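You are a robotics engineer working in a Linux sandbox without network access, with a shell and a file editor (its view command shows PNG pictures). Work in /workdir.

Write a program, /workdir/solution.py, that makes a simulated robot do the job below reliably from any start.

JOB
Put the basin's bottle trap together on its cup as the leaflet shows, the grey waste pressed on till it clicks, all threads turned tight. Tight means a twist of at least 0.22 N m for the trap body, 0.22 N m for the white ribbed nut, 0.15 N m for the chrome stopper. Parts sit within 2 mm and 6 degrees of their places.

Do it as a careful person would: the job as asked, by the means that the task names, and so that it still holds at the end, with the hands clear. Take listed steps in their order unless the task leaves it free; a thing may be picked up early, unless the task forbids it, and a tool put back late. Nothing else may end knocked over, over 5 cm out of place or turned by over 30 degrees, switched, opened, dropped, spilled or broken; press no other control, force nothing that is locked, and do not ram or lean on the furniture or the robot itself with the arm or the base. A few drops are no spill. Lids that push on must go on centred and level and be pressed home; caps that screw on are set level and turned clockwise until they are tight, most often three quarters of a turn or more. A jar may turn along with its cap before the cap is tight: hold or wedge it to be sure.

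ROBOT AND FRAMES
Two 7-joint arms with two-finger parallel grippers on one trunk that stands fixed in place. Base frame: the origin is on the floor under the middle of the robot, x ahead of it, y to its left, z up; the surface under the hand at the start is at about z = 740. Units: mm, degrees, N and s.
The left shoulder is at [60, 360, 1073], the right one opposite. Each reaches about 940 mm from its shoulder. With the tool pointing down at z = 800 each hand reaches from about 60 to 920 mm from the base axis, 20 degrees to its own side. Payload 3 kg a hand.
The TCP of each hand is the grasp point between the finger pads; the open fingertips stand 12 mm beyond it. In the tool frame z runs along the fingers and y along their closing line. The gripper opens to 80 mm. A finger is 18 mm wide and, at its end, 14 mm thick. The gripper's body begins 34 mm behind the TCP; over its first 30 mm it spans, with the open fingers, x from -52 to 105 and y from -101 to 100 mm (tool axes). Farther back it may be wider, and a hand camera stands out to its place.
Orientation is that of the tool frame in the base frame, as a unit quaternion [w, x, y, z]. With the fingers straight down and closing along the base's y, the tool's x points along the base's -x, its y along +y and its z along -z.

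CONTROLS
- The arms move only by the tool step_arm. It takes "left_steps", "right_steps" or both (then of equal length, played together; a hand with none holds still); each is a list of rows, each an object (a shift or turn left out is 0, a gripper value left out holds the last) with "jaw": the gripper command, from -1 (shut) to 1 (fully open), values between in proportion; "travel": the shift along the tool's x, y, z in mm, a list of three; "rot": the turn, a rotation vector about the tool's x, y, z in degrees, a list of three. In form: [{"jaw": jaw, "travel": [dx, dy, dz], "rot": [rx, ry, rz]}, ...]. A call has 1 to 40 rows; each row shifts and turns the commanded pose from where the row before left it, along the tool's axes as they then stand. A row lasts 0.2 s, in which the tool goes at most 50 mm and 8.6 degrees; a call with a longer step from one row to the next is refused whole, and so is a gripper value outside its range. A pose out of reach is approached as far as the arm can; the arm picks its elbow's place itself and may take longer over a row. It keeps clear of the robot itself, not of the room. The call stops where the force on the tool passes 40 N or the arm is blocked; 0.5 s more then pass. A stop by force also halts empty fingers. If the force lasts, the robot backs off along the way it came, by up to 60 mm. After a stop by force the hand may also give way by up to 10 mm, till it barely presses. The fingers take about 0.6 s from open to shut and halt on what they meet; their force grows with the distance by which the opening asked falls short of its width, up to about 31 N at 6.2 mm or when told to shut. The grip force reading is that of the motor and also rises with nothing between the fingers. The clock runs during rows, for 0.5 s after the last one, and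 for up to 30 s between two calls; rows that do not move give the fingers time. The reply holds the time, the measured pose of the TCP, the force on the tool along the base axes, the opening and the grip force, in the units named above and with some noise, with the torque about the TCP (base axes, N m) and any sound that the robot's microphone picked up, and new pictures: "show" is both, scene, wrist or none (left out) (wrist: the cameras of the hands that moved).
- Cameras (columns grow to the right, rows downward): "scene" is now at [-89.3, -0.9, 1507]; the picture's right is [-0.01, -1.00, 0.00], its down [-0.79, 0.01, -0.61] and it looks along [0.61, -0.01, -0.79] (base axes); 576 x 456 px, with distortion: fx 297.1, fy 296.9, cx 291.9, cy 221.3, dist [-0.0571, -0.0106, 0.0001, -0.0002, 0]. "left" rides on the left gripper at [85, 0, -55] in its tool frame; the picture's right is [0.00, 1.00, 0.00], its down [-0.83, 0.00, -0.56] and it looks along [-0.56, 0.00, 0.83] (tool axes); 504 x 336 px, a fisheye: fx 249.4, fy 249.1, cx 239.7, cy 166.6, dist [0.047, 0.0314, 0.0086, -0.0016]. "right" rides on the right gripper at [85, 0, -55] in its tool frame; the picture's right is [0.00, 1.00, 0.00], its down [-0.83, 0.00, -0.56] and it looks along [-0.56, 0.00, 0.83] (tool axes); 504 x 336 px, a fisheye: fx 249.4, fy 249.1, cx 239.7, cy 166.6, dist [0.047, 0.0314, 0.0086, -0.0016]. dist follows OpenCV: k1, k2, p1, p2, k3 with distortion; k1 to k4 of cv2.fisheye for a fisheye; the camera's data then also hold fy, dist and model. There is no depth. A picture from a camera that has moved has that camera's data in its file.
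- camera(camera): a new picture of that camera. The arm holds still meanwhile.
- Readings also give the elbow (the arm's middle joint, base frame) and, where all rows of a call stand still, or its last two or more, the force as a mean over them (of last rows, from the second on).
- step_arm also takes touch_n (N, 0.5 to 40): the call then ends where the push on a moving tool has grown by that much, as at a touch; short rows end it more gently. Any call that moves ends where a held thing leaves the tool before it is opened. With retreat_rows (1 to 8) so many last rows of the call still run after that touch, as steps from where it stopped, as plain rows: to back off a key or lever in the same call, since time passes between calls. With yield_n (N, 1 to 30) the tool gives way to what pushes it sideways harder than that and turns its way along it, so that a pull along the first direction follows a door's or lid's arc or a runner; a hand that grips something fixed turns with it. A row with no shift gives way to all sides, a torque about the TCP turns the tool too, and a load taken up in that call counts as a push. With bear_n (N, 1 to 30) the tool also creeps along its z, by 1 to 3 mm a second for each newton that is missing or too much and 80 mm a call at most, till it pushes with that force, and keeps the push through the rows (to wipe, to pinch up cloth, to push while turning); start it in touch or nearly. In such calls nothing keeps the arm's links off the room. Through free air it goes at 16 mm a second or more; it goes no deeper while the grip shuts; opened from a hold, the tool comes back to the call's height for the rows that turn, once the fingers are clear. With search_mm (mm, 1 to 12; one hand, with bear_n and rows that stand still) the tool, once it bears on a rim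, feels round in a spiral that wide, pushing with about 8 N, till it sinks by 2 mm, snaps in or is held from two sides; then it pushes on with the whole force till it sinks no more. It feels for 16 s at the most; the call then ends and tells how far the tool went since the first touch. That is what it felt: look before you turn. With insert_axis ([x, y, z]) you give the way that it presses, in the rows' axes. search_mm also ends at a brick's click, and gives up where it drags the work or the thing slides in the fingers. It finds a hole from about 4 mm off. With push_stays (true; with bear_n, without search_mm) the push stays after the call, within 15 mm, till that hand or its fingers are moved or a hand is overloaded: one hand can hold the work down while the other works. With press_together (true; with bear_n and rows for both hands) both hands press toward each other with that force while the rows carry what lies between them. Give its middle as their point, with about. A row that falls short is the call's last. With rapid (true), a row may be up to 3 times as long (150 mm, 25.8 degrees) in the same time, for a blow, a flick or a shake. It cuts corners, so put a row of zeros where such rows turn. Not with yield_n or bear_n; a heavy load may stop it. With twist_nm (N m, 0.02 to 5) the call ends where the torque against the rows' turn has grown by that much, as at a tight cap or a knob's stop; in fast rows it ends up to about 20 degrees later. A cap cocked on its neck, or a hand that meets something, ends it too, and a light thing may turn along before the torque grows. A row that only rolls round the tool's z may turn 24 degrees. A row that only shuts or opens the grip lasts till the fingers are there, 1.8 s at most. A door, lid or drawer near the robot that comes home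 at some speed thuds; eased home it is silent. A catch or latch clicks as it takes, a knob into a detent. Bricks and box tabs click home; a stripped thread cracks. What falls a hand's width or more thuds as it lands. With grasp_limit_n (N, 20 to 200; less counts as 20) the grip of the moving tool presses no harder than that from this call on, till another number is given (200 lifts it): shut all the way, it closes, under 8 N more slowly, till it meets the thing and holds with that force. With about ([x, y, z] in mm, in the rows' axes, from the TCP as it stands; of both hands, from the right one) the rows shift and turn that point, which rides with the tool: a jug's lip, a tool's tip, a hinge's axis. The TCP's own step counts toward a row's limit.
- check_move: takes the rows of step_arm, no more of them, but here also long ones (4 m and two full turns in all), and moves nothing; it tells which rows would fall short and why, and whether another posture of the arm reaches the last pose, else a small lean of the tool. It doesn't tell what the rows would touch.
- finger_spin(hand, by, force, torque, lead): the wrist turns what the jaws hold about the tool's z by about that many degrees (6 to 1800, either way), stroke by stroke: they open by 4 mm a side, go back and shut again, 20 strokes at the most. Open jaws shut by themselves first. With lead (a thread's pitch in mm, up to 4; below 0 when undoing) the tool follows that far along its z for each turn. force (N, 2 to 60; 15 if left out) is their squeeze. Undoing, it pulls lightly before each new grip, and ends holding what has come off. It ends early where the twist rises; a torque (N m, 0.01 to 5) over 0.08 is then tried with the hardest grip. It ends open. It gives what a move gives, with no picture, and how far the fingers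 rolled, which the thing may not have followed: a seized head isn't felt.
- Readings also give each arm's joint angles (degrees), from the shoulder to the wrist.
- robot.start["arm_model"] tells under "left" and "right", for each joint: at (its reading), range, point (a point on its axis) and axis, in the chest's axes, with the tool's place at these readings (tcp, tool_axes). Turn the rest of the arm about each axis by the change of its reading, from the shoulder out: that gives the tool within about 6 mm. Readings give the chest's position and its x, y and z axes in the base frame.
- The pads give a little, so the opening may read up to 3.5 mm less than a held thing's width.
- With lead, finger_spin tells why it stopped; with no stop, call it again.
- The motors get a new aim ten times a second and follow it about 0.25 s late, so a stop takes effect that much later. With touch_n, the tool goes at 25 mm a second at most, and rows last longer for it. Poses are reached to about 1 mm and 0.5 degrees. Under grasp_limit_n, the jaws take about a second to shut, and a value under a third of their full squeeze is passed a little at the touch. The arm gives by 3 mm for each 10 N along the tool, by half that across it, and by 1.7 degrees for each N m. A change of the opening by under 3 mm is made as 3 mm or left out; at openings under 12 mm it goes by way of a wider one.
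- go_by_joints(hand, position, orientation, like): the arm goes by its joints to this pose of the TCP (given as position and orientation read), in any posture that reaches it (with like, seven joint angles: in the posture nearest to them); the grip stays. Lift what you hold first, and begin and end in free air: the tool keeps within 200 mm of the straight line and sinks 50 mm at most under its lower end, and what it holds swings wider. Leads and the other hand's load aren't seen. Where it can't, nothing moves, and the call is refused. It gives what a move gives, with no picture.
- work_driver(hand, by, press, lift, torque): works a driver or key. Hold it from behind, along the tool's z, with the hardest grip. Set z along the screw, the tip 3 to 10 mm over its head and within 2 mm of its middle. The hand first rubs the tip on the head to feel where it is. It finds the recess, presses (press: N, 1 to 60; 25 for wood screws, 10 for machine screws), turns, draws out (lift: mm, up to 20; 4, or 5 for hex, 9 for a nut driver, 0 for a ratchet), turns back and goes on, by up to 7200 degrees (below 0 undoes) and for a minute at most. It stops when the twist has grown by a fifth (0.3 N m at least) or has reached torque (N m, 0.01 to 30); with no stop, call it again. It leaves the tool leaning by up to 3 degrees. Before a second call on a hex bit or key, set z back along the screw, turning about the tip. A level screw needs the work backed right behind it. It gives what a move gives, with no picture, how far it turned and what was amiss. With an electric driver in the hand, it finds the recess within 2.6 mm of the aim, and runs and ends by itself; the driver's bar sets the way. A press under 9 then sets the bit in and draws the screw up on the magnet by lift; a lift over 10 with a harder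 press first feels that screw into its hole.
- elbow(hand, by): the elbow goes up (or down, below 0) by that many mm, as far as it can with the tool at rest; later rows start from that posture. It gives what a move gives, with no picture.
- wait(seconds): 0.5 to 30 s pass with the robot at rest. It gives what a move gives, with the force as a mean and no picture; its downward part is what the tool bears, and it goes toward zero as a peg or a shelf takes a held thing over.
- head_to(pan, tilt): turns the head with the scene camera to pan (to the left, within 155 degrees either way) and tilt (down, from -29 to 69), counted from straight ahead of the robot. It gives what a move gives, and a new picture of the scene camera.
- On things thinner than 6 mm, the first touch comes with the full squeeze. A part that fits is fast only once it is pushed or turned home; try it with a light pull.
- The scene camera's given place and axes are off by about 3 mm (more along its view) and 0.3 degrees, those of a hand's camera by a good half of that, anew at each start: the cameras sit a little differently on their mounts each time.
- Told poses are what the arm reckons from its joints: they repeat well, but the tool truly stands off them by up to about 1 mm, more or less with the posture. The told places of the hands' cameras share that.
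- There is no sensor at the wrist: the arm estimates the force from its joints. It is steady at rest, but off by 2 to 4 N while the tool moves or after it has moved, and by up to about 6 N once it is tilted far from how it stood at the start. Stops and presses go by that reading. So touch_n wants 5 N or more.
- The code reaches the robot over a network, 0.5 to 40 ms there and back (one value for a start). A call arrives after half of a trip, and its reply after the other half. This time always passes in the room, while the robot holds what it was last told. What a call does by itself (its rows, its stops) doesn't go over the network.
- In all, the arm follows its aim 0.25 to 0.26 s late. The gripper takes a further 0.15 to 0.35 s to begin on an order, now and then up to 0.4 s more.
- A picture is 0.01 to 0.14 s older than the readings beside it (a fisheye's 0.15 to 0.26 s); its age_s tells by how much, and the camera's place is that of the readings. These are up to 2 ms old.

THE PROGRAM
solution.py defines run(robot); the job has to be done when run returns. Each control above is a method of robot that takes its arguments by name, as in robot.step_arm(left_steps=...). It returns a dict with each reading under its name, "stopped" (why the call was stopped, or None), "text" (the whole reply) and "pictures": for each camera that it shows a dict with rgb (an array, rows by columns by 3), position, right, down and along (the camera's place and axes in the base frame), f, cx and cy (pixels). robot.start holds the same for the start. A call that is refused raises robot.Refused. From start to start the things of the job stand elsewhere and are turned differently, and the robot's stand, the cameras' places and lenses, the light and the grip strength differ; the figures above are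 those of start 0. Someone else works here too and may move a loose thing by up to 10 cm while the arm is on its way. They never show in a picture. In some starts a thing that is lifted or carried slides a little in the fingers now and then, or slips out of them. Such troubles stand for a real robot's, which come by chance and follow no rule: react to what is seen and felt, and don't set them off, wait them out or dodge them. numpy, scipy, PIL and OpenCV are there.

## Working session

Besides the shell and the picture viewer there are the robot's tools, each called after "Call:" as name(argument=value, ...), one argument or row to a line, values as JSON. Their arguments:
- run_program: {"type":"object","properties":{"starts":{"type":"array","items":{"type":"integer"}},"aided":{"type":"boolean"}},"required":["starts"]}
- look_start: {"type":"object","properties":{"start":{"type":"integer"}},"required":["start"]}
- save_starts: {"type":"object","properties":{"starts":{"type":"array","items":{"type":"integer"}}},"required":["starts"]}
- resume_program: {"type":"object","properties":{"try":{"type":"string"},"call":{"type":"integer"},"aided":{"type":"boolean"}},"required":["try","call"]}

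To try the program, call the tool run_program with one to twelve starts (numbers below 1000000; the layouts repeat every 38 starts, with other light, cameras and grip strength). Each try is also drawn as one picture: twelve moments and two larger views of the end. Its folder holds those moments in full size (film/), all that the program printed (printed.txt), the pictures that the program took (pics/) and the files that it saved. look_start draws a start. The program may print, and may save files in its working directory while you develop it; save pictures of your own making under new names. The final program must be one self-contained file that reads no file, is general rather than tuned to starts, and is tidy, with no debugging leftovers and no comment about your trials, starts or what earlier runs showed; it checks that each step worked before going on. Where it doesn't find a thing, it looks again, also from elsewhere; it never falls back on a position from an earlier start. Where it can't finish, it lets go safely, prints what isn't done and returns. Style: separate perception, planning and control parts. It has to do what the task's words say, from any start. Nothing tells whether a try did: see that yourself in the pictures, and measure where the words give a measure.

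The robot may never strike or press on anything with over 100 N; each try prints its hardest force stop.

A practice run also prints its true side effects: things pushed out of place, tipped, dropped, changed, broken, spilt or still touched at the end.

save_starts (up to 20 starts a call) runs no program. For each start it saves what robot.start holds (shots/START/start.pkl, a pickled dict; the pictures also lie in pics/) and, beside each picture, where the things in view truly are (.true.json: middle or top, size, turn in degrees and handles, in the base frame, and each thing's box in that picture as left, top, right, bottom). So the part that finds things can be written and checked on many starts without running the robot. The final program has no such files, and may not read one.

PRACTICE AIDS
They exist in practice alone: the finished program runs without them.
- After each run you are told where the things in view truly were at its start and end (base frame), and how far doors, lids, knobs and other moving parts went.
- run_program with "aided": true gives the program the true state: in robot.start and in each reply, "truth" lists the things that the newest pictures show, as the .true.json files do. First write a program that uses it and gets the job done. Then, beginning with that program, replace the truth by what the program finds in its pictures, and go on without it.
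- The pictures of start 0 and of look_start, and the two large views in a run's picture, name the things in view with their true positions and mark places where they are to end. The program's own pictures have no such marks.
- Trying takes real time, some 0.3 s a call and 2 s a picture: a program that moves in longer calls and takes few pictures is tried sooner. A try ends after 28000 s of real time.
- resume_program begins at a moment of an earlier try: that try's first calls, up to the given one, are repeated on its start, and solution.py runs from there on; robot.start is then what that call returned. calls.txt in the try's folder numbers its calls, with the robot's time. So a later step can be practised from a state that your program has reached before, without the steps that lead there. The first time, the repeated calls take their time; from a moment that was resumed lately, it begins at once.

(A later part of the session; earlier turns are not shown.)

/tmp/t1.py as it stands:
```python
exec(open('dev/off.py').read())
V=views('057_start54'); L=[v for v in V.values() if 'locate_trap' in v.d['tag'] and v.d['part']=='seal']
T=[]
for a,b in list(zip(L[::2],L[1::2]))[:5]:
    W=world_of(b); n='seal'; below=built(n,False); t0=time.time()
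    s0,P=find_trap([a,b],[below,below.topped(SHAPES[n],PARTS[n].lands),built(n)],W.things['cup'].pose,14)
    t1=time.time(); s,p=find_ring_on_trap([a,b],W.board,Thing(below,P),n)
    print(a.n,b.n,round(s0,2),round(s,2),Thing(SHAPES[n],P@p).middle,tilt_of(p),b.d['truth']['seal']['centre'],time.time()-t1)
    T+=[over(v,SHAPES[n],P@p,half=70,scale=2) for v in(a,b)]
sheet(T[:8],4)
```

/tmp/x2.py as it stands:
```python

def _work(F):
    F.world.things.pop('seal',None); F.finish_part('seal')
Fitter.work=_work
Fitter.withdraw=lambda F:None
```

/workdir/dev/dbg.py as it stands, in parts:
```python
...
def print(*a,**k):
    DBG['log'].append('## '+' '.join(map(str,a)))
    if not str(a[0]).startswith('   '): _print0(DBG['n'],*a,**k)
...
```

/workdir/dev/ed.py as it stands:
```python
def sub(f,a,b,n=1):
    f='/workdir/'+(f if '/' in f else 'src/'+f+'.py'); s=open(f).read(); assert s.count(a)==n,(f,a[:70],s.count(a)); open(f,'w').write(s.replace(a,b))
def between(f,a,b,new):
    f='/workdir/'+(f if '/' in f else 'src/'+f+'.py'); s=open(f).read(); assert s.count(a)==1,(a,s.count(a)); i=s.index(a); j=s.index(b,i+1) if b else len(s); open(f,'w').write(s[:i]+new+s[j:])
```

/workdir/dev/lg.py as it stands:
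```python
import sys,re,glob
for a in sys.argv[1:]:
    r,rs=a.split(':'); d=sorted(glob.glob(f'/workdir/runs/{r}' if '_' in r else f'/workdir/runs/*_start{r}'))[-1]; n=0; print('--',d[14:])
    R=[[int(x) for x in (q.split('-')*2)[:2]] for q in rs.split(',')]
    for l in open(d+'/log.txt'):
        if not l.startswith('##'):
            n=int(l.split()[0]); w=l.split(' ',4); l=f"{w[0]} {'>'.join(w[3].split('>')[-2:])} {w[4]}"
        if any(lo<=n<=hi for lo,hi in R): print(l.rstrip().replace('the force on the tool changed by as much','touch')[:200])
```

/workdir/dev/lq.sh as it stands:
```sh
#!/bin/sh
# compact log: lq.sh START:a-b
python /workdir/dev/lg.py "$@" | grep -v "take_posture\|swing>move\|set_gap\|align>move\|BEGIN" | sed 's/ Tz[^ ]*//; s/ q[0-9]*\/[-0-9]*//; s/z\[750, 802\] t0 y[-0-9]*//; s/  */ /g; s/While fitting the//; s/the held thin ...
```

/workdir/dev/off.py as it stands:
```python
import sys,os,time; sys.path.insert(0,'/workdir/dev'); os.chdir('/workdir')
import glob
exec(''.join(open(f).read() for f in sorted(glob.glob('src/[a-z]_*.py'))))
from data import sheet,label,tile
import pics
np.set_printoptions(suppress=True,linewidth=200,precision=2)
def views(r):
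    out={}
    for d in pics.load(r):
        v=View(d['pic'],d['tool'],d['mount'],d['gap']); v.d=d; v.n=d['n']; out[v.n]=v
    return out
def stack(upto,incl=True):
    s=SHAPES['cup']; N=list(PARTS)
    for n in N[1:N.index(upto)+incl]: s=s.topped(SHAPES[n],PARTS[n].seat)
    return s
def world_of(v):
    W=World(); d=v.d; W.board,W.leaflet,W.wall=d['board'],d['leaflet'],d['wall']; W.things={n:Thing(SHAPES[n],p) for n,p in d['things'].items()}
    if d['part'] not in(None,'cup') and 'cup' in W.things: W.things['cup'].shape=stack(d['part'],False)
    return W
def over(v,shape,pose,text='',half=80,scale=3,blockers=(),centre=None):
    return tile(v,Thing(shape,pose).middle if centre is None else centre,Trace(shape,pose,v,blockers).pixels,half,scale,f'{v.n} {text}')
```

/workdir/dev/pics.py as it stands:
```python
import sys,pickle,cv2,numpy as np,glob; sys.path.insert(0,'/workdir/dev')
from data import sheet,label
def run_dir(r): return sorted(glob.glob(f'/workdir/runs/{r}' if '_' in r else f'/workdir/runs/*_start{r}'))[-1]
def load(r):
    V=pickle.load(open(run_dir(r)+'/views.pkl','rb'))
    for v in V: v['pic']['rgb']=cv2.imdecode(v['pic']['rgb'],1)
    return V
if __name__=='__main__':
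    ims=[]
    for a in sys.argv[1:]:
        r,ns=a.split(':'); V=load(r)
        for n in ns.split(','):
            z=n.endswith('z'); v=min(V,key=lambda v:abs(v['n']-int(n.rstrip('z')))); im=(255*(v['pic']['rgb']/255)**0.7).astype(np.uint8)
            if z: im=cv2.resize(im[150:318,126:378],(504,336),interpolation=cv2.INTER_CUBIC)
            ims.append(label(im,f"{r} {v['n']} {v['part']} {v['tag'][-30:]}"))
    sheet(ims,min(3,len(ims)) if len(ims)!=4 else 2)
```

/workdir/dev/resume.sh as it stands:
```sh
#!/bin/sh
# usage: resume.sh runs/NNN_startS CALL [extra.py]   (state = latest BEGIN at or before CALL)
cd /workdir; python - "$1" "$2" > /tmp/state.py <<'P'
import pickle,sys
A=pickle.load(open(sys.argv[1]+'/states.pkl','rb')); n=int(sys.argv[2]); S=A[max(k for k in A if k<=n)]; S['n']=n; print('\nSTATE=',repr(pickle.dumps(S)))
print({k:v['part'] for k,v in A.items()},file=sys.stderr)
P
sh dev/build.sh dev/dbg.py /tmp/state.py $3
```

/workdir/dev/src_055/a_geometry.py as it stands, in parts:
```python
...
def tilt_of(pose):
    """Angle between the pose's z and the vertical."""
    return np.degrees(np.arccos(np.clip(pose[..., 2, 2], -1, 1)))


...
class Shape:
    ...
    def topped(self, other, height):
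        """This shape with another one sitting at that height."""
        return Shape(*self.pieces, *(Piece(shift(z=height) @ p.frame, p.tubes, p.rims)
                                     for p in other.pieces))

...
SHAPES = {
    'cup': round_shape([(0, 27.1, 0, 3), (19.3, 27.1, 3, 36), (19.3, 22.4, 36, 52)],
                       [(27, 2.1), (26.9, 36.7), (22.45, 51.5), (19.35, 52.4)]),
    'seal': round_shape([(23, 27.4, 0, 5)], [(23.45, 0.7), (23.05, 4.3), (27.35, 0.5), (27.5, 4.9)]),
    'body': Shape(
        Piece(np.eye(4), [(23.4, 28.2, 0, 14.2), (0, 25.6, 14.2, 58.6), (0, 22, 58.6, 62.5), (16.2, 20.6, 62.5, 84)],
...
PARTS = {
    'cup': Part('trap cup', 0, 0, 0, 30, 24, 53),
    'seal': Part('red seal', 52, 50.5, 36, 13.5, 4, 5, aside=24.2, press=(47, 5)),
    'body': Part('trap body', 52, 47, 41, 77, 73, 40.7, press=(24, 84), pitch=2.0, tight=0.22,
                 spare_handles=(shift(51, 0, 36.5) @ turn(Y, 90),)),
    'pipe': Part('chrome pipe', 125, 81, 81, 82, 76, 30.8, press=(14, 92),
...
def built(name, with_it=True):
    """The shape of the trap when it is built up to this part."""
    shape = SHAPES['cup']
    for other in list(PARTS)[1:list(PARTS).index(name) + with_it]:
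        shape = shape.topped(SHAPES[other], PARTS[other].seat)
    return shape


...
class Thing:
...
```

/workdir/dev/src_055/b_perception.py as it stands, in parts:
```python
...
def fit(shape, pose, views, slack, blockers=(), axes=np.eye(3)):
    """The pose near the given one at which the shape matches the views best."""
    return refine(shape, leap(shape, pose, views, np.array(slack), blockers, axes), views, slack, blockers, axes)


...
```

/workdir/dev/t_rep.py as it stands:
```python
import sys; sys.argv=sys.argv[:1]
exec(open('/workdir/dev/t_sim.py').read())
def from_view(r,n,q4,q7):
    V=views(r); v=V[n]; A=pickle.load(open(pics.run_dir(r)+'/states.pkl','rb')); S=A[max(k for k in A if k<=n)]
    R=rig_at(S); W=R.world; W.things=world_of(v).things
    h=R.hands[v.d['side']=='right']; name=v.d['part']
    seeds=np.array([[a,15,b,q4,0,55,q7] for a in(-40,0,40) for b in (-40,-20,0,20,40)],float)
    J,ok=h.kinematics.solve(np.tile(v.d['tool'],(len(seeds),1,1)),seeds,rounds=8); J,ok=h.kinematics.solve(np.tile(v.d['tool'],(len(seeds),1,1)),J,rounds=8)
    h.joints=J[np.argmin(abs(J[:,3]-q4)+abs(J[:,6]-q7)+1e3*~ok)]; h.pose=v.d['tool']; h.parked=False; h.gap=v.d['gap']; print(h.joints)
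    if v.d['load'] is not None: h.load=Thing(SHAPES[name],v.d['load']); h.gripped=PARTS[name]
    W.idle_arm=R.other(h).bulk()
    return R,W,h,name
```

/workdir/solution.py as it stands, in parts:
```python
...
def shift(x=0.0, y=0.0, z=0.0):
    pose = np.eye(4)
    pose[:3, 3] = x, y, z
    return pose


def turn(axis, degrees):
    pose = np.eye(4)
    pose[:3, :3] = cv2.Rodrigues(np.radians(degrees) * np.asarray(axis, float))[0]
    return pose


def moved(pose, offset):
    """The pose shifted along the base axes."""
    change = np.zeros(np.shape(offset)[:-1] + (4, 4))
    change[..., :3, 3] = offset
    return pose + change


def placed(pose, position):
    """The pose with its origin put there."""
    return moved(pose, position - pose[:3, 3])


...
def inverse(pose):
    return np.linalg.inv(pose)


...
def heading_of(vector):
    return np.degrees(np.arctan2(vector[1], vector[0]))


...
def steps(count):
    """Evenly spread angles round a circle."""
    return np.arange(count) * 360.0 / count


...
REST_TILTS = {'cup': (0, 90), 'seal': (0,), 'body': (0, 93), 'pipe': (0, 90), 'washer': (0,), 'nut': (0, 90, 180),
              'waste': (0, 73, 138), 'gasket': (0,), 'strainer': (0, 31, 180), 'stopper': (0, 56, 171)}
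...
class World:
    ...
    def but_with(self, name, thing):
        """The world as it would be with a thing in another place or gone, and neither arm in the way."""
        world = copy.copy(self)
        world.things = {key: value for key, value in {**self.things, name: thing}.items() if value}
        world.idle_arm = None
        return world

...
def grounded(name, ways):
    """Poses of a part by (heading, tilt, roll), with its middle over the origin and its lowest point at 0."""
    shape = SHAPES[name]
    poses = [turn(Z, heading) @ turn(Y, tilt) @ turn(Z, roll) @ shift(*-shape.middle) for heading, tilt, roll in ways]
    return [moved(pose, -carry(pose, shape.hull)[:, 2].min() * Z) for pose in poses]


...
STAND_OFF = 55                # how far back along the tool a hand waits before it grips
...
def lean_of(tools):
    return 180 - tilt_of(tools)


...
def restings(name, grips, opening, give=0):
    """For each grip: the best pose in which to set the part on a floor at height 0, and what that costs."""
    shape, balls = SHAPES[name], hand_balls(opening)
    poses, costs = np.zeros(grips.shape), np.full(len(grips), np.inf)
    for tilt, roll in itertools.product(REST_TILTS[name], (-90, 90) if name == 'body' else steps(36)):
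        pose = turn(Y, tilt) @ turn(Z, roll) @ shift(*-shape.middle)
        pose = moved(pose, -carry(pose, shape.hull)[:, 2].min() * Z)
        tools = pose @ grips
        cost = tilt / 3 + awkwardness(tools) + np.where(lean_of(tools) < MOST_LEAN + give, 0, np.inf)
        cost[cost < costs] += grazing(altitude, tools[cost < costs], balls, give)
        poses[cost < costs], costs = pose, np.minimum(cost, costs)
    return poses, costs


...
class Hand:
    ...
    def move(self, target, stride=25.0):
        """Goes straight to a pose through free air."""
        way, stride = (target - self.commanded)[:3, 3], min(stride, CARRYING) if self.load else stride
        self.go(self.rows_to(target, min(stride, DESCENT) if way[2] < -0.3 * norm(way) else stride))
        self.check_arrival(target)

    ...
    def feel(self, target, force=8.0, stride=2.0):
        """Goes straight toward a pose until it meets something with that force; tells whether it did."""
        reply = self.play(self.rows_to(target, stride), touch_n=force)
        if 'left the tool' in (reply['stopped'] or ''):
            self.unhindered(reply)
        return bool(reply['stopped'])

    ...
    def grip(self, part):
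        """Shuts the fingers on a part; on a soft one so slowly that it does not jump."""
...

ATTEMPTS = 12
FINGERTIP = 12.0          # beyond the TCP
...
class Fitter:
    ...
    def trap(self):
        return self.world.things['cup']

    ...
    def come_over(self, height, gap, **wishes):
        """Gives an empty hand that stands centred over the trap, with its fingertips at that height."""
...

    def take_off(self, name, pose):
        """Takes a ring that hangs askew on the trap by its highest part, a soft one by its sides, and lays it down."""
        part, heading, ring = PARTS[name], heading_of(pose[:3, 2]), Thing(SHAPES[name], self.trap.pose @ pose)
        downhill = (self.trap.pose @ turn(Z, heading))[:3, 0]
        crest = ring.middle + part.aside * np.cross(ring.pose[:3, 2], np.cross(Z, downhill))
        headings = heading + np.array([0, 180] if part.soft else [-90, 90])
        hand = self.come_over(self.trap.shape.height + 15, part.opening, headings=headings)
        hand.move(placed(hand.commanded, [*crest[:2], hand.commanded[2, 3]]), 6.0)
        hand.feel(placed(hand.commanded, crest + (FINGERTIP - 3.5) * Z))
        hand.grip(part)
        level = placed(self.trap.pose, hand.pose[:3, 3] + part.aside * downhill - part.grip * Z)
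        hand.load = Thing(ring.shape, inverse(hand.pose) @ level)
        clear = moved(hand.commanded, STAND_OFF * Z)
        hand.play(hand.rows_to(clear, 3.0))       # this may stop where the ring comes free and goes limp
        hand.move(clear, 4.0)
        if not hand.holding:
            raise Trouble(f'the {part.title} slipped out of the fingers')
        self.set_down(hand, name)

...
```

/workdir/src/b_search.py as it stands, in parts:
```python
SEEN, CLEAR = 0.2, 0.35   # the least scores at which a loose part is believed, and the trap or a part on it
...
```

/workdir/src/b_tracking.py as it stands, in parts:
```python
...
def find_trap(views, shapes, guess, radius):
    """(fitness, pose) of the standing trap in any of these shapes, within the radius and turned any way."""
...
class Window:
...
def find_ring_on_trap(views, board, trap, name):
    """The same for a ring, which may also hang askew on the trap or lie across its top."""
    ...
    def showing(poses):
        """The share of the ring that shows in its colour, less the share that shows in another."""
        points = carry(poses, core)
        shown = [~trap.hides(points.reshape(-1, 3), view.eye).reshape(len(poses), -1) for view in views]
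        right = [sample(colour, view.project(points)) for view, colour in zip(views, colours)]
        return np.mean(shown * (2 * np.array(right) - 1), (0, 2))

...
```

```bash
cd /workdir && export OMP_NUM_THREADS=1 OPENBLAS_NUM_THREADS=1 && PYTHONPATH=dev python - <<'P'
from ed import sub, between
sub('b_tracking',"(0, 10, 20, 30, 45, 60, 75)","(0, 10, 20, 30, 45, 60, 75, 87)")
between('b_tracking',"    poses = np.array([fit(shape, pose, views, (0.7","    scores = np.sqrt(","""    levels, askew = levels[showing(levels).argsort()[-2:]], askew[showing(askew).argsort()[-6:]]
    poses = np.array([fit(shape, pose, views, (0.7, 0.7, 2, 0, 0, 0), [trap]) for pose in levels]
                     + [fit(shape, pose, views, scale * np.array([2, 2, 2, 5, 5, 0]), [trap])
                        for pose in askew for scale in (1, 2)])
""")
P
python /tmp/t1.py
cat > dev/t_ring.py <<'P'
exec(open('dev/off.py').read())
import re
old={}; exec(''.join(open(f).read() for f in sorted(glob.glob('dev/src_055/[a-z]_*.py'))),old)
N=list(PARTS); n_all=0; worst=0; lows=[]
for r in sorted(glob.glob('runs/'+sys.argv[1]+'_*')):
    r=r[5:]
    try: V=views(r)
    except Exception: continue
    L=[v for v in V.values() if 'locate_trap' in v.d['tag']]
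    for a,b in zip(L[::2],L[1::2]):
        n=b.d['part']
        if n in('cup','pipe','waste'): n=N[N.index(n)+1]; absent=True
        elif PARTS[n].ring: absent=False
        else: continue
        W=world_of(b); below=built(n,False)
        s0,P=find_trap([a,b],[below,below.topped(SHAPES[n],PARTS[n].lands),built(n)],W.things['cup'].pose,14)
        if s0<CLEAR: continue
        T=Thing(below,P); s,p=find_ring_on_trap([a,b],W.board,T,n); s1,p1=old['find_ring_on_trap']([a,b],W.board,T,n); n_all+=1
        if absent: worst=max(worst,s)
        t=b.d['truth'].get(n,{})
        if (s>CLEAR)!=(s1>CLEAR) or s>CLEAR and (abs(p-p1)[2,3]>1 or abs(tilt_of(p)-tilt_of(p1))>2.5):
            print(r,b.n,n,absent,f'{s1:.2f} z{p1[2,3]-PARTS[n].seat:.1f} t{tilt_of(p1):.0f} -> {s:.2f} z{p[2,3]-PARTS[n].seat:.1f} t{tilt_of(p):.0f}',t.get('centre'),t.get('tilt'))
print(n_all,'worst absent',worst)
P
timeout 560 python dev/t_ring.py "055" | tail -30
```

```text
124 126 0.66 0.54 [664.09  13.69 782.74] 82.53416433042321 [664.0, 16.0, 783.0] 0.28063154220581055
166 168 0.62 0.97 [664.65  16.12 783.53] 76.39532767807276 [664.0, 16.0, 783.0] 0.2586214542388916
180 182 0.74 0.88 [664.69  17.8  777.24] 90.9792827583684 [663.0, 18.0, 778.0] 0.24481511116027832
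222 224 0.73 0.67 [662.61  19.47 777.68] 89.26881387803866 [663.0, 18.0, 778.0] 0.24236345291137695
264 266 0.73 0.48 [661.41  20.17 776.45] 88.67747600795073 [663.0, 18.0, 778.0] 0.25456833839416504
055_start49 359 washer False 0.42 z39.7 t0 -> 0.93 z38.5 t7 [563.0, 184.0, 918.0] 6
055_start54 185 seal False 0.00 z-2.2 t0 -> 0.97 z-2.6 t76 [664.0, 16.0, 783.0] 76
055_start54 230 seal False 0.00 z2.6 t0 -> 1.00 z-2.9 t76 [664.0, 16.0, 783.0] 76
055_start54 270 seal False 0.00 z-2.8 t0 -> 0.99 z-3.2 t77 [664.0, 16.0, 783.0] 76
055_start54 310 seal False 0.05 z1.0 t47 -> 1.01 z-3.2 t76 [664.0, 16.0, 783.0] 76
055_start54 350 seal False 0.00 z1.7 t0 -> 0.57 z-2.7 t76 [664.0, 16.0, 783.0] 76
055_start54 391 seal False 0.00 z-2.3 t0 -> 0.75 z-3.5 t77 [664.0, 16.0, 783.0] 76
055_start54 433 seal False 0.13 z-1.0 t44 -> 0.76 z-3.2 t76 [664.0, 16.0, 783.0] 76
055_start54 474 seal False 0.00 z-2.1 t0 -> 1.01 z-2.9 t76 [664.0, 16.0, 783.0] 76
055_start70 109 seal False 0.66 z-1.2 t6 -> 0.72 z-2.3 t6 [636.0, -98.0, 789.0] 0
149 worst absent 0.3378928167671733
```

```bash
cd /workdir && export OMP_NUM_THREADS=1 OPENBLAS_NUM_THREADS=1 && PYTHONPATH=dev python - <<'P'
from ed import sub, between
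sub('e_job',"""            if hanging and (presses > 2 or tilt_of(pose) > 19):
""","""            if hanging and (presses > 2 or tilt_of(pose) > 19) or tilt_of(pose) > 45:
""")
P
sed -i "s/if absent: worst=max(worst,s)/if absent and s>0.2: print('absent',r,b.n,n,round(s1,2),round(s,2),p[:3,3],tilt_of(p))/" dev/t_ring.py; (timeout 1500 python dev/t_ring.py "05[345]" > /tmp/ring.txt 2>&1 &) ; sh dev/resume.sh runs/055_start54 122 /tmp/x2.py 2>/dev/null; sed -i 's/^ATTEMPTS = 12/ATTEMPTS = 3/' solution.py
```

```text
(no output)
```

Call:
resume_program(
  try="055_start54",
  call=122,
  aided=true,
)

```text
start 54: the program ran to its end; ended at 316 s after 45 calls; force stops 1, the hardest at 55 N; side effects: trap seal is still touched; picture: runs/058_start54/film.png
truly, at the start (base frame, mm): trap cup middle [667.0, 2.0, 776.0], turned 153.0 degrees; red seal middle [593.0, 211.0, 760.0], turned -80.0 degrees; chrome pipe middle [872.0, 10.0, 786.0], turned 47.0 degrees; blue washer middle [573.0, 80.0, 754.0], turned -71.0 degrees; black gasket middle [802.0, -168.0, 761.0], turned -80.0 degrees; chrome strainer middle [616.0, 436.0, 746.0], turned 12.0 degrees; trap body middle [830.0, 163.0, 772.0], turned 10.0 degrees; white ribbed nut middle [698.0, 305.0, 761.0], turned -178.0 degrees; grey waste middle [550.0, -46.0, 770.0], turned -76.0 degrees; chrome stopper middle [856.0, -250.0, 752.0], turned 32.0 degrees; trap parts board middle [688.0, 76.0, 749.0], turned -80.0 degrees
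truly, at the end (base frame, mm): trap cup middle [673.0, -12.0, 776.0], turned 153.0 degrees; red seal middle [747.0, -90.0, 777.0], turned -5.0 degrees; chrome pipe middle [872.0, 10.0, 786.0], turned 47.0 degrees; blue washer middle [573.0, 80.0, 754.0], turned -71.0 degrees; black gasket middle [802.0, -168.0, 761.0], turned -80.0 degrees; chrome strainer middle [616.0, 436.0, 746.0], turned 12.0 degrees; trap body middle [830.0, 163.0, 772.0], turned 10.0 degrees; white ribbed nut middle [698.0, 305.0, 761.0], turned -178.0 degrees; grey waste middle [550.0, -46.0, 770.0], turned -76.0 degrees; chrome stopper middle [856.0, -250.0, 752.0], turned 32.0 degrees; trap parts board middle [688.0, 76.0, 749.0], turned -80.0 degrees; trap leaflet middle [1073.0, 101.0, 873.0], turned -83.0 degrees
143 While fitting the red seal: the right hand fell 20 mm short.
151 While fitting the red seal: the right hand fell 18 mm short.
159 While fitting the red seal: the right hand fell 17 mm short.
167 Stopped, because the right hand was stopped: stopped in row 4 (right hand): the force on the tool passed its limit at 55 N (the readings are from after the stop); the commanded pose is now the measured one. Not fitted: trap cup, red seal, trap body, chrome pipe, blue washer, white ribbed nut, grey waste, black gasket, chrome strainer, chrome stopper.
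calls 167 pictures 2 cpu 10
```

```bash
cd /workdir && sh dev/lq.sh 058_start54:122-160 | grep -v convey | head -20; grep -v start54 /tmp/ring.txt
```

```text
-- 058_start54
124 look_at>look r [682.8 -22.0 876.9] F[-1.8 -1.0 0.5] g68.5/0 |seal [664, 16] z[749, 818] t76 y-12 |cup [671, -6] 
126 look_at>look r [674.0 -1.6 879.2] F[-0.5 -1.8 -1.5] g68.5/0 |seal [664, 16] z[749, 818] t76 y-12 |cup [671, -6] 
## find_trap 0.67 at[670.9 -5.3] d[-0.3 -0. ] yaw -57
## inspect seal 0.83 [-19.9 5. -3.2] 75.7
131 come_over>align r [670.7 -5.2 829.3] F[-3.4 0.2 0.8] g16.0/0
## aligned 0 [-0.24 0.1 ] [0. 0.]
132 take_off>move r [665.2 11.0 828.9] F[-2.5 -0.8 1.0] g16.0/0
133 take_off>feel r [665.1 11.2 813.9] F[-2.5 -1.0 0.6] g16.0/0
135 seat>take_off r [664.7 10.5 869.0] F[-0.6 -0.3 0.5] g4.8/16
136 take_off>move r [664.8 10.5 868.9] F[-0.6 -0.2 0.4] g4.8/16
143 rise>move r [752.2 -87.2 802.6] F[-1.1 0.3 28.8] g5.0/17
##  red seal: the right hand fell 20 mm short.
144 rise>move r [747.9 -90.5 838.1] F[0.0 -0.6 0.7] g4.8/17
151 rise>move r [751.1 -87.4 801.2] F[-3.1 0.0 27.1] g4.8/16
##  red seal: the right hand fell 18 mm short.
152 rise>move r [747.6 -90.4 839.1] F[-0.4 -1.3 -0.2] g4.8/16
159 rise>move r [750.4 -87.2 800.4] F[-2.3 0.2 24.8] g4.8/17
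##  red seal: the right hand fell 17 mm short.
160 rise>move r [747.0 -90.0 839.6] F[-2.5 0.3 0.7] g4.8/16
```

```bash
cd /workdir && export OMP_NUM_THREADS=1 OPENBLAS_NUM_THREADS=1 && PYTHONPATH=dev python - <<'P'
from ed import sub, between
sub('c_plans',"""    for tilt, roll in itertools.product(REST_TILTS[name], (-90, 90) if name == 'body' else steps(36)):
""","""    tilts = REST_TILTS[name] + (65,) * PARTS[name].ring       # a ring that is let go leaning falls flat
    for tilt, roll in itertools.product(tilts, (-90, 90) if name == 'body' else steps(36)):
""")
between('e_job',"    def take_off(self","        clear = moved(hand.commanded, STAND_OFF * Z)",'''    def take_off(self, name, pose):
        """Takes a ring that hangs askew on the trap by its crest, a soft one by its sides, and lays it on the board."""
        part, shape, heading = PARTS[name], SHAPES[name], heading_of(pose[:3, 2])
        downhill, to_foot = self.trap.pose @ turn(Z, heading), shift(part.aside, 0, -shape.height / 2)
        crest = (placed(downhill @ turn(Y, tilt_of(pose)), (self.trap.pose @ pose)[:3, 3]) @ inverse(to_foot))[:3, 3]
        headings = heading + np.array([0, 180] if part.soft else [-90, 90])
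        hand = self.come_over(self.trap.shape.height + 15, part.opening, headings=headings)
        hand.move(placed(hand.commanded, [*crest[:2], hand.commanded[2, 3]]), 6.0)
        hand.feel(placed(hand.commanded, crest + (FINGERTIP - 5) * Z))
        hand.grip(part)
        squared = downhill @ turn(Y, 90 * (tilt_of(pose) > 45))       # the pads turn it level or upright
        hand.load = Thing(shape, inverse(hand.pose) @ placed(squared, crest) @ to_foot)
''')
P
cat > /tmp/t2.py <<'P'
exec(open('dev/t_rep.py').read())
R,W,h,name=from_view('057_start54',182,90,-100)
for name in('seal','washer','gasket'):
  for hd in (0,45,90,135):
    for at in ([663,18],[750,-70]):
        if at[0]==663 and hd!=90: continue
        W2=W.but_with('seal',None); S=SHAPES[name]
        p=moved(grounded(name,[(hd+19*(at[0]==663),90,0)])[0],np.array([*at,750.]))
        W2.things[name]=Thing(S,p)
        out=[]
        for f in(pick_plans,pinch_plans):
            pl=min((q for q in (next(f(W2,hh,name),None) for hh in R.hands) if q),key=lambda q:q.cost,default=None)
            if pl:
                g=inverse(p)@pl.tool; r,c=restings(name,g[None],PARTS[name].opening,10)
                out.append(f'{f.__name__} {pl.cost:.0f} lean {lean_of(pl.tool):.0f} slant {lean_of(g):.0f} rest {tilt_of(r[0]):.0f} {c[0]:.0f}')
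        print(name,hd,at,out)
P
python /tmp/t2.py; grep -v start54 /tmp/ring.txt; sh dev/resume.sh runs/055_start54 122 /tmp/x2.py 2>/dev/null; sed -i 's/^ATTEMPTS = 12/ATTEMPTS = 3/' solution.py
```

```text
[ 48.08  36.06 -20.35 103.04  37.4   32.81 -56.92]
seal 0 [750, -70] ['pinch_plans 0 lean 0 slant 90 rest 65 23']
seal 45 [750, -70] ['pinch_plans 0 lean 0 slant 90 rest 65 23']
seal 90 [663, 18] ['pinch_plans 3 lean 10 slant 80 rest 65 22']
seal 90 [750, -70] ['pick_plans 53 lean 39 slant 53 rest 65 22', 'pinch_plans 0 lean 0 slant 90 rest 65 23']
seal 135 [750, -70] ['pinch_plans 0 lean 0 slant 90 rest 65 23']
washer 0 [750, -70] ['pinch_plans 0 lean 0 slant 90 rest 65 23']
washer 45 [750, -70] ['pinch_plans 2 lean 0 slant 90 rest 65 23']
washer 90 [663, 18] ['pinch_plans 7 lean 10 slant 80 rest 65 22']
washer 90 [750, -70] ['pinch_plans 0 lean 0 slant 90 rest 65 23']
washer 135 [750, -70] ['pinch_plans 0 lean 0 slant 90 rest 65 23']
gasket 0 [750, -70] ['pick_plans 48 lean 0 slant 90 rest 65 23', 'pinch_plans 0 lean 0 slant 90 rest 65 23']
gasket 45 [750, -70] ['pick_plans 48 lean 0 slant 90 rest 65 23', 'pinch_plans 0 lean 0 slant 90 rest 65 23']
gasket 90 [663, 18] ['pick_plans 49 lean 15 slant 75 rest 65 22', 'pinch_plans 2 lean 0 slant 90 rest 65 23']
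gasket 90 [750, -70] ['pick_plans 47 lean 8 slant 82 rest 65 22', 'pinch_plans 0 lean 0 slant 90 rest 65 23']
gasket 135 [750, -70] ['pick_plans 47 lean 15 slant 75 rest 65 22', 'pinch_plans 0 lean 0 slant 90 rest 65 23']
```

Call:
resume_program(
  try="055_start54",
  call=122,
  aided=true,
)

```text
start 54: the program ran to its end; ended at 404 s after 93 calls; force stops 0; side effects: none; picture: runs/059_start54/film.png
truly, at the start (base frame, mm): trap cup middle [667.0, 2.0, 776.0], turned 153.0 degrees; red seal middle [593.0, 211.0, 760.0], turned -80.0 degrees; chrome pipe middle [872.0, 10.0, 786.0], turned 47.0 degrees; blue washer middle [573.0, 80.0, 754.0], turned -71.0 degrees; black gasket middle [802.0, -168.0, 761.0], turned -80.0 degrees; chrome strainer middle [616.0, 436.0, 746.0], turned 12.0 degrees; trap body middle [830.0, 163.0, 772.0], turned 10.0 degrees; white ribbed nut middle [698.0, 305.0, 761.0], turned -178.0 degrees; grey waste middle [550.0, -46.0, 770.0], turned -76.0 degrees; chrome stopper middle [856.0, -250.0, 752.0], turned 32.0 degrees; trap parts board middle [688.0, 76.0, 749.0], turned -80.0 degrees
truly, at the end (base frame, mm): trap cup middle [674.0, -10.0, 776.0], turned 152.0 degrees; red seal middle [674.0, -10.0, 789.0], turned -122.0 degrees; chrome pipe middle [872.0, 10.0, 786.0], turned 47.0 degrees; blue washer middle [573.0, 80.0, 754.0], turned -71.0 degrees; black gasket middle [802.0, -168.0, 761.0], turned -80.0 degrees; chrome strainer middle [616.0, 436.0, 746.0], turned 12.0 degrees; trap body middle [830.0, 163.0, 772.0], turned 10.0 degrees; white ribbed nut middle [698.0, 305.0, 761.0], turned -178.0 degrees; grey waste middle [550.0, -46.0, 770.0], turned -76.0 degrees;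 chrome stopper middle [856.0, -250.0, 752.0], turned 32.0 degrees; trap parts board middle [688.0, 76.0, 749.0], turned -80.0 degrees; trap leaflet middle [1073.0, 101.0, 873.0], turned -83.0 degrees
146 While fitting the red seal: the red seal does not go home.
215 The trap is put together.
calls 215 pictures 14 cpu 12
```

```bash
cd /workdir && sh dev/lq.sh 059_start54:133-160 | grep -v convey | head -14; cat /tmp/ring.txt | grep -v start54; sh dev/lq.sh 055_start76:345-400 | grep -v "convey\|look_at\|pick>" | head -50
```

```text
-- 059_start54
133 take_off>feel r [665.2 12.1 813.0] F[-0.5 -0.4 -0.3] g16.0/0
135 seat>take_off r [665.0 11.9 868.5] F[-1.0 -0.3 -0.8] g5.0/17
136 take_off>move r [665.0 11.9 868.3] F[-1.0 -0.3 -0.8] g5.0/17
143 rise>move r [699.8 -118.2 823.9] F[0.0 1.3 0.7] g5.0/17
144 press>feel r [700.2 -118.2 797.9] F[-1.8 0.1 0.1] g5.0/17 STOP touch
146 take_off>set_down r [721.8 -125.6 848.0] F[-1.4 -0.9 0.5] g16.0/0
##  red seal: the red seal does not go home.
147 free_hand>feel r [742.8 -133.9 897.8] F[-1.6 0.2 -0.5] g16.0/0
153 look_at>look l [676.4 -92.4 869.4] F[0.0 -0.4 0.3] g80.0/0 |seal [695, -118] z[750, 755] t0 y2 |cup [672, -8] 
155 look_at>look l [667.2 -126.2 868.5] F[0.1 -0.1 0.6] g80.0/0 |seal [695, -118] z[750, 755] t0 y2 |cup [672, -8] 
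## study_part 0.76 at[ 696.2 -117.7 752.5] tilt 0
159 pick>look l [676.1 -104.8 818.7] F[-0.1 -0.1 1.0] g16.0/0 |seal [695, -118] z[750, 755] t0 y2 |cup [672, -8] 
160 pick>move l [676.3 -104.8 798.8] F[-0.1 -0.3 -0.4] g16.0/0
-- 055_start76
## find_load d[-0.7 -0.3 -0. ] at[ -1. -17.8 16. ] lean 0.0 fit 0.58
355 take_aim>look l [457.5 -51.6 957.2] F[0.4 -0.3 -1.0] g5.6/20 |washer [441, -52] z[942, 952] t1 y-80 |cup [439, -7] 
## find_load d[-0.1 0. -0. ] at[ -1.1 -17.8 16. ] lean 0.0 fit 0.60
## find_top 0.70 at[440.1 -6.7] d[-0. 0.9]
356 take_aim>move l [457.5 -6.4 957.0] F[0.8 -1.3 -0.7] g5.6/19
358 bring_over>align l [458.0 -5.5 942.0] F[1.8 -0.2 -0.5] g5.6/20
## aligned 0 [0.16 0.06] [0. 0.]
359 press>feel l [458.5 -6.0 935.1] F[-0.3 -1.1 -0.7] g5.6/20 STOP touch
## landed washer 0.1 [ 0.7 -0.4]
360 lower>look l [458.5 -5.2 935.5] F[-0.7 -2.3 -0.3] g5.6/20 |washer [441, -5] z[920, 932] t4 y-80 |cup [439, -7] 
## slant [ 0.4 -0.2 -1.2] [0.3 4.4]
361 rise>move l [458.1 -5.3 956.6] F[-0.2 1.6 -3.4] g5.6/20
##  blue washer: the blue washer caught on the rim.
362 rise>move l [457.9 -4.9 1011.6] F[1.3 -0.2 -1.9] g5.6/20
369 rise>move l [590.1 219.6 786.2] F[1.4 -1.1 -0.1] g5.6/20
370 press>feel l [589.5 219.7 765.2] F[1.6 -1.5 0.1] g5.6/20 STOP touch
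372 free_hand>set_down l [590.0 219.5 820.5] F[0.9 -0.5 -2.7] g16.5/0
## study_part 0.62 at[572.6 219.7 754.5] tilt 0
## find_load d[-1.3 0. 0. ] at[ -1.1 -17.5 16. ] lean 0.0 fit 0.64
390 take_aim>look l [453.8 -52.2 957.0] F[0.9 -1.2 -0.2] g5.0/19 |washer [437, -51] z[937, 947] t1 y-164 |cup [439, -7] 
## find_load d[-0. 0.2 4.5] at[ -1.1 -17.2 20.5] lean 1.6 fit 0.77
## find_top 0.68 at[439.9 -6.7] d[-0.2 -0. ]
391 take_aim>move l [457.4 -7.4 957.1] F[0.9 -1.5 -1.6] g5.0/19
393 bring_over>align l [457.3 -7.4 945.4] F[1.4 -0.8 0.7] g5.0/19
395 bring_over>align l [457.1 -7.5 945.8] F[2.7 0.5 -1.0] g5.0/18
## aligned 1 [-0.05 0.03] [-0.2 -0.1]
396 press>feel l [457.4 -7.4 935.0] F[1.1 -0.4 3.9] g5.0/19
## landed washer -4.1 [-0.2 0.1]
397 lower>look l [457.5 -7.4 935.0] F[1.1 -0.4 3.7] g5.0/19 |washer [440, -6] z[915, 927] t4 y-163 |cup [439, -7] 
## slant [ 0.2 -0.5 -1.5] [0.6 4.7]
398 rise>move l [456.8 -7.1 959.4] F[1.9 0.2 -2.8] g5.0/19
##  blue washer: the blue washer caught on the rim.
399 rise>move l [457.6 -6.8 1014.6] F[0.7 0.9 -1.9] g5.0/19
```

```bash
cd /workdir && sh dev/lq.sh 055_start73:822-860 | grep -v "convey\|pick>" | head -24;  sh dev/lq.sh 055_start47:325-366 | grep -v "convey\|look_at\|pick>\|bring_over" | head -44; cat /tmp/ring.txt | grep -v start54
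```

```text
-- 055_start73
822 bring_over>align r [610.5 -89.2 977.0] F[1.9 1.8 2.8] g35.3/31
824 bring_over>align r [611.1 -88.4 976.1] F[2.2 1.1 0.6] g35.3/31
826 bring_over>align r [610.5 -89.0 977.2] F[1.2 1.4 3.2] g35.3/31
828 bring_over>align r [610.5 -89.0 976.6] F[0.0 0.4 2.1] g35.3/31
830 bring_over>align r [610.1 -88.9 976.4] F[1.0 0.4 1.7] g35.3/30
832 bring_over>align r [611.0 -88.8 976.9] F[1.3 0.2 3.2] g35.3/30
834 bring_over>align r [610.4 -88.9 976.8] F[1.2 2.1 2.0] g35.3/31
## aligned 7 [-0.29 -0.46] [0.6 2.5]
835 press>feel r [611.0 -88.5 976.3] F[0.9 2.1 1.4] g35.3/31 STOP touch
## landed stopper 5.1 [ 0.3 -0.1]
836 put_on>stroke r [610.8 -89.0 975.6] F[1.3 -0.5 0.1] g35.3/31
838 rise>move r [610.6 -89.0 1030.4] F[0.3 0.9 -0.1] g51.2/0
842 look_at>look l [581.1 -32.1 1044.7] F[-0.5 -1.5 -0.2] g79.9/0 |stopper [796, -278] z[733, 777] t56 y54 |cup [611, -87] 
844 look_at>look l [559.0 -118.7 1044.9] F[0.4 -1.7 0.6] g79.9/0 |stopper [796, -278] z[733, 777] t56 y54 |cup [611, -87] 
## find_trap 0.62 at[611. -87.4] d[-2.4 -0.7] yaw -66
## inspect stopper 0.23 [-0.3 -1.1 -0.4] 2.4
##  chrome stopper: the chrome stopper is not on the trap.
846 look_at>look l [561.5 -116.5 1020.8] F[0.9 -2.3 1.0] g79.9/0 |stopper [796, -278] z[733, 777] t56 y54 |cup [611, -87] 
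848 look_at>look l [582.0 -38.5 1021.3] F[0.5 -1.6 0.2] g79.9/0 |stopper [796, -278] z[733, 777] t56 y54 |cup [611, -87] 
## find_trap 0.60 at[611. -87.6] d[ 0.1 -0.2] yaw -66
## inspect stopper 0.22 [-0. 0.7 -1.8] 3.8
852 look_at>look r [807.8 -427.1 966.9] F[0.2 0.3 0.7] g79.9/0 |stopper [796, -278] z[733, 777] t56 y54 |cup [611, -87] 
854 look_at>look r [663.2 -399.2 969.5] F[3.2 0.3 0.7] g79.9/0 |stopper [796, -278] z[733, 777] t56 y54 |cup [611, -87] 
-- 055_start47
## aligned 3 [ 0.17 -0.1 ] [0. 0.2]
327 press>feel r [557.8 -12.5 955.2] F[2.1 -0.5 1.6] g32.0/32 STOP touch
## landed pipe 42.4 [ 0.1 -0.2]
328 lower>look r [557.7 -12.5 955.2] F[2.0 -0.6 1.9] g32.0/32 |pipe [557, -14] z[875, 967] t1 y175 |cup [558, -11] 
## find_load d[-0.1 0. -0. ] at[-1.2 0. 81.8] lean 0.0 fit 0.60
329 rise>move r [557.5 -12.6 975.5] F[0.9 -0.1 -1.5] g32.0/33
336 take_aim>look r [570.6 30.2 974.6] F[0.3 -0.7 -1.1] g32.0/32 |pipe [570, 29] z[894, 986] t1 y175 |cup [558, -11] 
## find_load d[-0. 0. -0.] at[-1.2 0. 81.8] lean 0.0 fit 0.54
## find_top 0.65 at[558.2 -10.9] d[0.1 0.5]
337 take_aim>move r [557.2 -12.6 974.6] F[0.8 1.0 0.4] g32.0/32
## aligned 0 [-0.17 -0.01] [0. 0.]
340 press>feel r [557.6 -12.0 955.2] F[1.3 0.6 1.8] g32.0/32 STOP touch
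## landed pipe 42.4 [-0.2 -0.1]
341 lower>look r [557.6 -12.0 955.2] F[1.2 0.5 1.9] g32.0/32 |pipe [557, -14] z[875, 967] t1 y175 |cup [558, -11] 
## find_load d[ 0. 0. -0.] at[-1.2 0. 81.8] lean 0.0 fit 0.58
342 rise>move r [557.6 -12.1 974.9] F[1.5 0.4 -1.1] g32.0/32
349 take_aim>look r [570.6 30.3 974.6] F[-0.1 -0.8 -0.3] g32.0/32 |pipe [570, 29] z[894, 986] t1 y175 |cup [558, -11] 
## find_load d[-0. 0. -0.] at[-1.2 0. 81.8] lean 0.0 fit 0.54
## find_top 0.61 at[558.2 -11.1] d[ 0. -0.3]
350 take_aim>move r [557.6 -12.1 974.3] F[1.2 1.8 -0.4] g32.0/32
## aligned 5 [-0.03 0.11] [0.2 1. ]
363 press>feel r [557.8 -12.1 955.3] F[1.1 -0.6 0.9] g32.0/32 STOP touch
## landed pipe 42.5 [0. 0.1]
364 lower>look r [557.8 -12.1 955.3] F[1.1 -0.5 0.7] g32.0/32 |pipe [557, -14] z[874, 967] t1 y175 |cup [558, -11] 
## find_load d[-0. 0. -0.] at[-1.2 0. 81.8] lean 0.0 fit 0.58
365 rise>move r [557.9 -12.3 974.8] F[0.7 1.5 -2.6] g32.0/32
##  chrome pipe: the chrome pipe caught on the rim.
366 rise>move r [557.2 -12.5 1029.4] F[-0.7 0.5 -2.4] g32.0/33
```

```bash
cd /workdir && sh dev/lq.sh 055_start73:790-821 | grep -v "convey" | head -24; cat /tmp/ring.txt | grep -v start54; grep -h -B4 "landed stopper" runs/05[1345]*/log.txt | grep "##" | grep "landed stopper\|aligned" | paste - - | sed 's/##  *//g; s/  */ /g' | awk '{print $2, $(NF-3), $(NF-2), $(NF-1), $NF}' | tr '\n' ';'
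```

```text
-- 055_start73
791 pick>look l [540.2 -196.7 835.6] F[-0.3 -1.5 -1.6] g19.8/31 |stopper [541, -198] z[803, 834] t172 y85 |cup [614, -87] 
## find_load d[-0.4 0.1 0.9] at[-0.7 0.1 5. ] lean 175.7 fit 0.68
802 hand_over>look l [753.4 28.1 900.2] F[-3.3 -2.4 -0.4] g19.5/31 |stopper [753, 10] z[873, 927] t86 y1 |cup [614, -87] 
## find_load d[ 2.5 -0.2 -1.7] at[ 1.8 -0.1 3.3] lean 178.3 fit 0.58
803 hand_over>feel r [752.4 1.1 901.0] F[1.4 -1.0 2.2] g51.5/0
806 hand_over>move l [753.3 83.6 900.5] F[-3.4 -1.6 0.7] g34.6/0
810 hand_over>look r [752.9 2.0 900.7] F[1.5 0.2 2.1] g35.3/31 |stopper [753, 11] z[874, 928] t86 y1 |cup [614, -87] 
## find_load d[ 0.7 -0. 0. ] at[ 0.7 -0. 22. ] lean 0.0 fit 0.31
817 take_aim>look r [573.9 -110.3 994.5] F[0.8 -1.2 0.4] g35.3/31 |stopper [575, -110] z[970, 1000] t9 y34 |cup [614, -87] 
## find_load d[ 2.3 -0.1 -2.7] at[ 3. -0.1 19.3] lean 0.6 fit 0.48
## find_top 0.49 at[613.4 -86.7] d[-0.4 0.1]
818 take_aim>move r [613.0 -88.0 994.1] F[0.8 -0.9 -0.5] g35.3/31
820 bring_over>align r [610.5 -89.4 976.9] F[0.5 0.4 4.7] g35.3/31
2 -0.5 [ 0.4 -0.1];3 stopper -0.8 [0.3 0.5];6 stopper -0.5 [1. 0.];2 -0.6 [ 0.3 -0.2];0 stopper -0.7 [0. 0.5];4 0.8 [ 0.8 -0.1];2 stopper -0.6 [-0.1 0.6];1 stopper -0.2 [0.2 0.3];4 -1.2 [ 0.2 -0.2];0 1.5 [ 0.3 -0.4];7 stopper -0.3 [-0.3 0.3];5 stopper -0.1 [-0. -0.2];6 stopper -0.2 [0.6 0.4];3 stopper -0.8 [-0.1 0.2];3 [ 0.6 -0. ];7 stopper -0.4 [-0.2 0.2];1 stopper -1.1 [-0.1 0.6];2 stopper -0.5 [0.4 0.1];4 stopper -0.1 [-0.2 0.3];0 -0.7 [ 0.3 -0.4];2 -0.5 [-0.2 0. ];3 0.2 [ 0.1 -0.1];1 stopper -0.1 [0.2 0.4];3 0.5 [ 0.3 -0.5];6 stopper -0.6 [-0.1 0.5];3 stopper -0.4 [0.5 0.3];2 stopper 0.0 [0.3 0.3];3 0.9 [ 0.2 -0.1];7 stopper -1.5 [0.3 0.3];1 -0.2 [ 0.3 -0.3];1 stopper -0.7 [0.5 0.1];6 stopper -0.2 [-0.2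 -0.8];0 stopper -0.4 [0.5 0.7];1 -0.1 [0.6 0. ];5 stopper -0.9 [0.3 0.1];1 stopper -0.5 [0. 0.2];1 -0.5 [-0.1 -0. ];2 stopper 0.0 [0.4 0.5];3 stopper -0.2 [0.1 0.4];7 5.1 [ 0.3 -0.1];3 stopper -0.2 [0.7 0.9];4 stopper -0.2 [-0.3 0.7];4 stopper -0.8 [0.2 0.7];
```

```bash
cd /workdir && for p in gasket body waste strainer nut pipe; do echo -n "$p: "; grep -h "landed $p" runs/05[1345]*/log.txt | awk '{print $4}' | sort -n | tr '\n' ' '; echo; done; cat /tmp/ring.txt | grep -v start54; grep -c "hand_over>feel" runs/05[1345]*/log.txt | grep -v ":0"
```

```text
gasket: -3.4 -3.4 -3.3 -3.0 -2.7 -2.7 -2.6 -2.6 -2.4 -2.3 -2.3 -2.2 -2.1 -2.1 -2.1 -2.1 -2.1 -1.9 -1.9 -1.9 -1.8 -1.8 -1.8 -1.7 -1.7 -1.7 -1.5 -1.4 -1.4 -1.4 -1.3 -1.3 -1.2 -1.2 -1.0 -0.9 -0.9 -0.4 -0.3 -0.2 -0.2 -0.1 
body: -1.0 -0.9 -0.7 -0.7 -0.6 -0.5 -0.5 -0.4 -0.4 -0.4 -0.4 -0.3 -0.3 -0.3 -0.3 -0.3 -0.2 -0.1 -0.1 -0.1 -0.0 -0.0 0.0 0.0 0.0 0.1 0.1 0.1 0.1 0.1 0.2 0.2 0.3 0.3 0.3 0.3 0.3 0.3 0.4 0.4 0.5 0.5 0.6 0.6 0.6 1.5 
waste: -5.2 -4.9 -4.8 -4.7 -4.5 -4.4 -4.3 -4.2 -4.2 -4.1 -4.1 -4.1 -4.1 -4.0 -4.0 -4.0 -4.0 -3.9 -3.9 -3.9 -3.9 -3.7 -3.7 -3.6 -3.6 -3.6 -3.6 -3.6 -3.6 -3.6 -3.5 -3.5 -3.5 -3.4 -3.4 -3.3 -3.3 -3.3 -3.0 -3.0 -2.7 -1.8 -0.8 
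strainer: -1.2 -1.2 -1.2 -1.1 -1.1 -1.0 -1.0 -1.0 -0.9 -0.8 -0.7 -0.7 -0.6 -0.6 -0.6 -0.5 -0.4 -0.4 -0.4 -0.3 -0.2 -0.2 -0.0 0.0 0.2 1.9 2.0 2.5 2.6 2.7 3.0 3.2 3.2 3.3 3.3 3.3 3.3 3.5 3.6 3.6 4.0 
nut: -0.9 -0.8 -0.8 -0.8 -0.7 -0.7 -0.6 -0.5 -0.5 -0.5 -0.4 -0.3 -0.2 -0.2 -0.2 -0.2 -0.2 -0.2 -0.2 -0.2 -0.0 0.0 0.1 0.1 0.1 0.1 0.2 0.2 0.4 0.4 0.5 0.5 0.7 1.4 9.1 9.8 9.9 10.0 10.3 10.4 27.7 30.2 30.6 30.6 30.7 
pipe: -1.5 -1.0 -1.0 -0.9 -0.9 -0.8 -0.8 -0.7 -0.6 -0.5 -0.5 -0.5 -0.5 -0.5 -0.5 -0.5 -0.4 -0.4 -0.4 -0.4 -0.4 -0.4 -0.4 -0.4 -0.3 -0.3 -0.3 -0.2 -0.1 -0.1 -0.1 -0.1 -0.1 -0.1 -0.0 -0.0 -0.0 -0.0 0.0 0.0 0.0 0.0 0.2 0.3 0.4 0.8 42.4 42.4 42.5 
absent 053_start15 533 gasket 0.32 0.37 [-10.83 -14.85 192.78] 32.817840567949006
053_start15 533 gasket True 0.32 z12.3 t33 -> 0.37 z8.8 t33 [583.0, -307.0, 761.0] 0
absent 053_start23 633 gasket 0.18 0.23 [ 17.76   2.   192.45] 40.50300690899456
absent 053_start23 643 gasket 0.23 0.24 [  0.73  -0.92 206.75] 28.63950790275316
absent 053_start29 489 gasket 0.31 0.37 [ 15.08  -6.15 193.5 ] 32.63469751998921
053_start29 489 gasket True 0.31 z13.5 t33 -> 0.37 z9.5 t33 [665.0, -274.0, 761.0] 0
053_start3 114 seal False 0.63 z0.9 t0 -> 0.73 z-2.5 t4 [499.0, 19.0, 788.0] 0
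absent 053_start3 520 gasket 0.3 0.24 [-13.03  15.17 186.74] 45.71248750485146
absent 054_start34 542 gasket 0.31 0.36 [-10.73 -13.21 200.85] 31.248853169736396
054_start34 542 gasket True 0.31 z19.0 t31 -> 0.36 z16.8 t31 [614.0, -249.0, 761.0] 0
absent 054_start48 494 gasket 0.23 0.26 [  8.16 -14.91 202.56] 30.55056916687733
054_start50 122 seal False 0.64 z-0.4 t0 -> 0.76 z-2.5 t5 [543.0, 140.0, 788.0] 0
054_start55 115 seal False 0.68 z-0.8 t0 -> 0.80 z-2.3 t5 [584.0, -132.0, 788.0] 0
absent 054_start55 524 gasket 0.22 0.21 [ -7.61  29.78 183.07] 85.94132060464847
054_start58 113 seal False 0.61 z0.4 t0 -> 0.77 z-3.0 t3 [534.0, 116.0, 788.0] 0
absent 055_start47 701 gasket 0.27 0.28 [ 14.49  -8.26 204.83] 29.977782789838017
055_start49 359 washer False 0.42 z39.7 t0 -> 0.93 z38.5 t7 [563.0, 184.0, 918.0] 6
absent 055_start57 544 gasket 0.19 0.22 [-14.83   9.45 205.  ] 29.79999972285285
absent 055_start60 506 gasket 0.23 0.27 [-18.13  -0.59 211.93] 27.41123369768452
055_start70 109 seal False 0.66 z-1.2 t6 -> 0.72 z-2.3 t6 [636.0, -98.0, 789.0] 0
absent 055_start73 659 gasket 0.19 0.25 [ 17.44 -23.18 181.91] 89.12671052275913
absent 055_start74 534 gasket 0.32 0.34 [  5.88  15.36 209.28] 28.83057983411388
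437 worst absent 0
runs/053_start13/log.txt:1
runs/053_start24/log.txt:1
runs/053_start26/log.txt:1
runs/053_start28/log.txt:1
runs/055_start40/log.txt:1
runs/055_start57/log.txt:1
runs/055_start60/log.txt:1
runs/055_start73/log.txt:1
```

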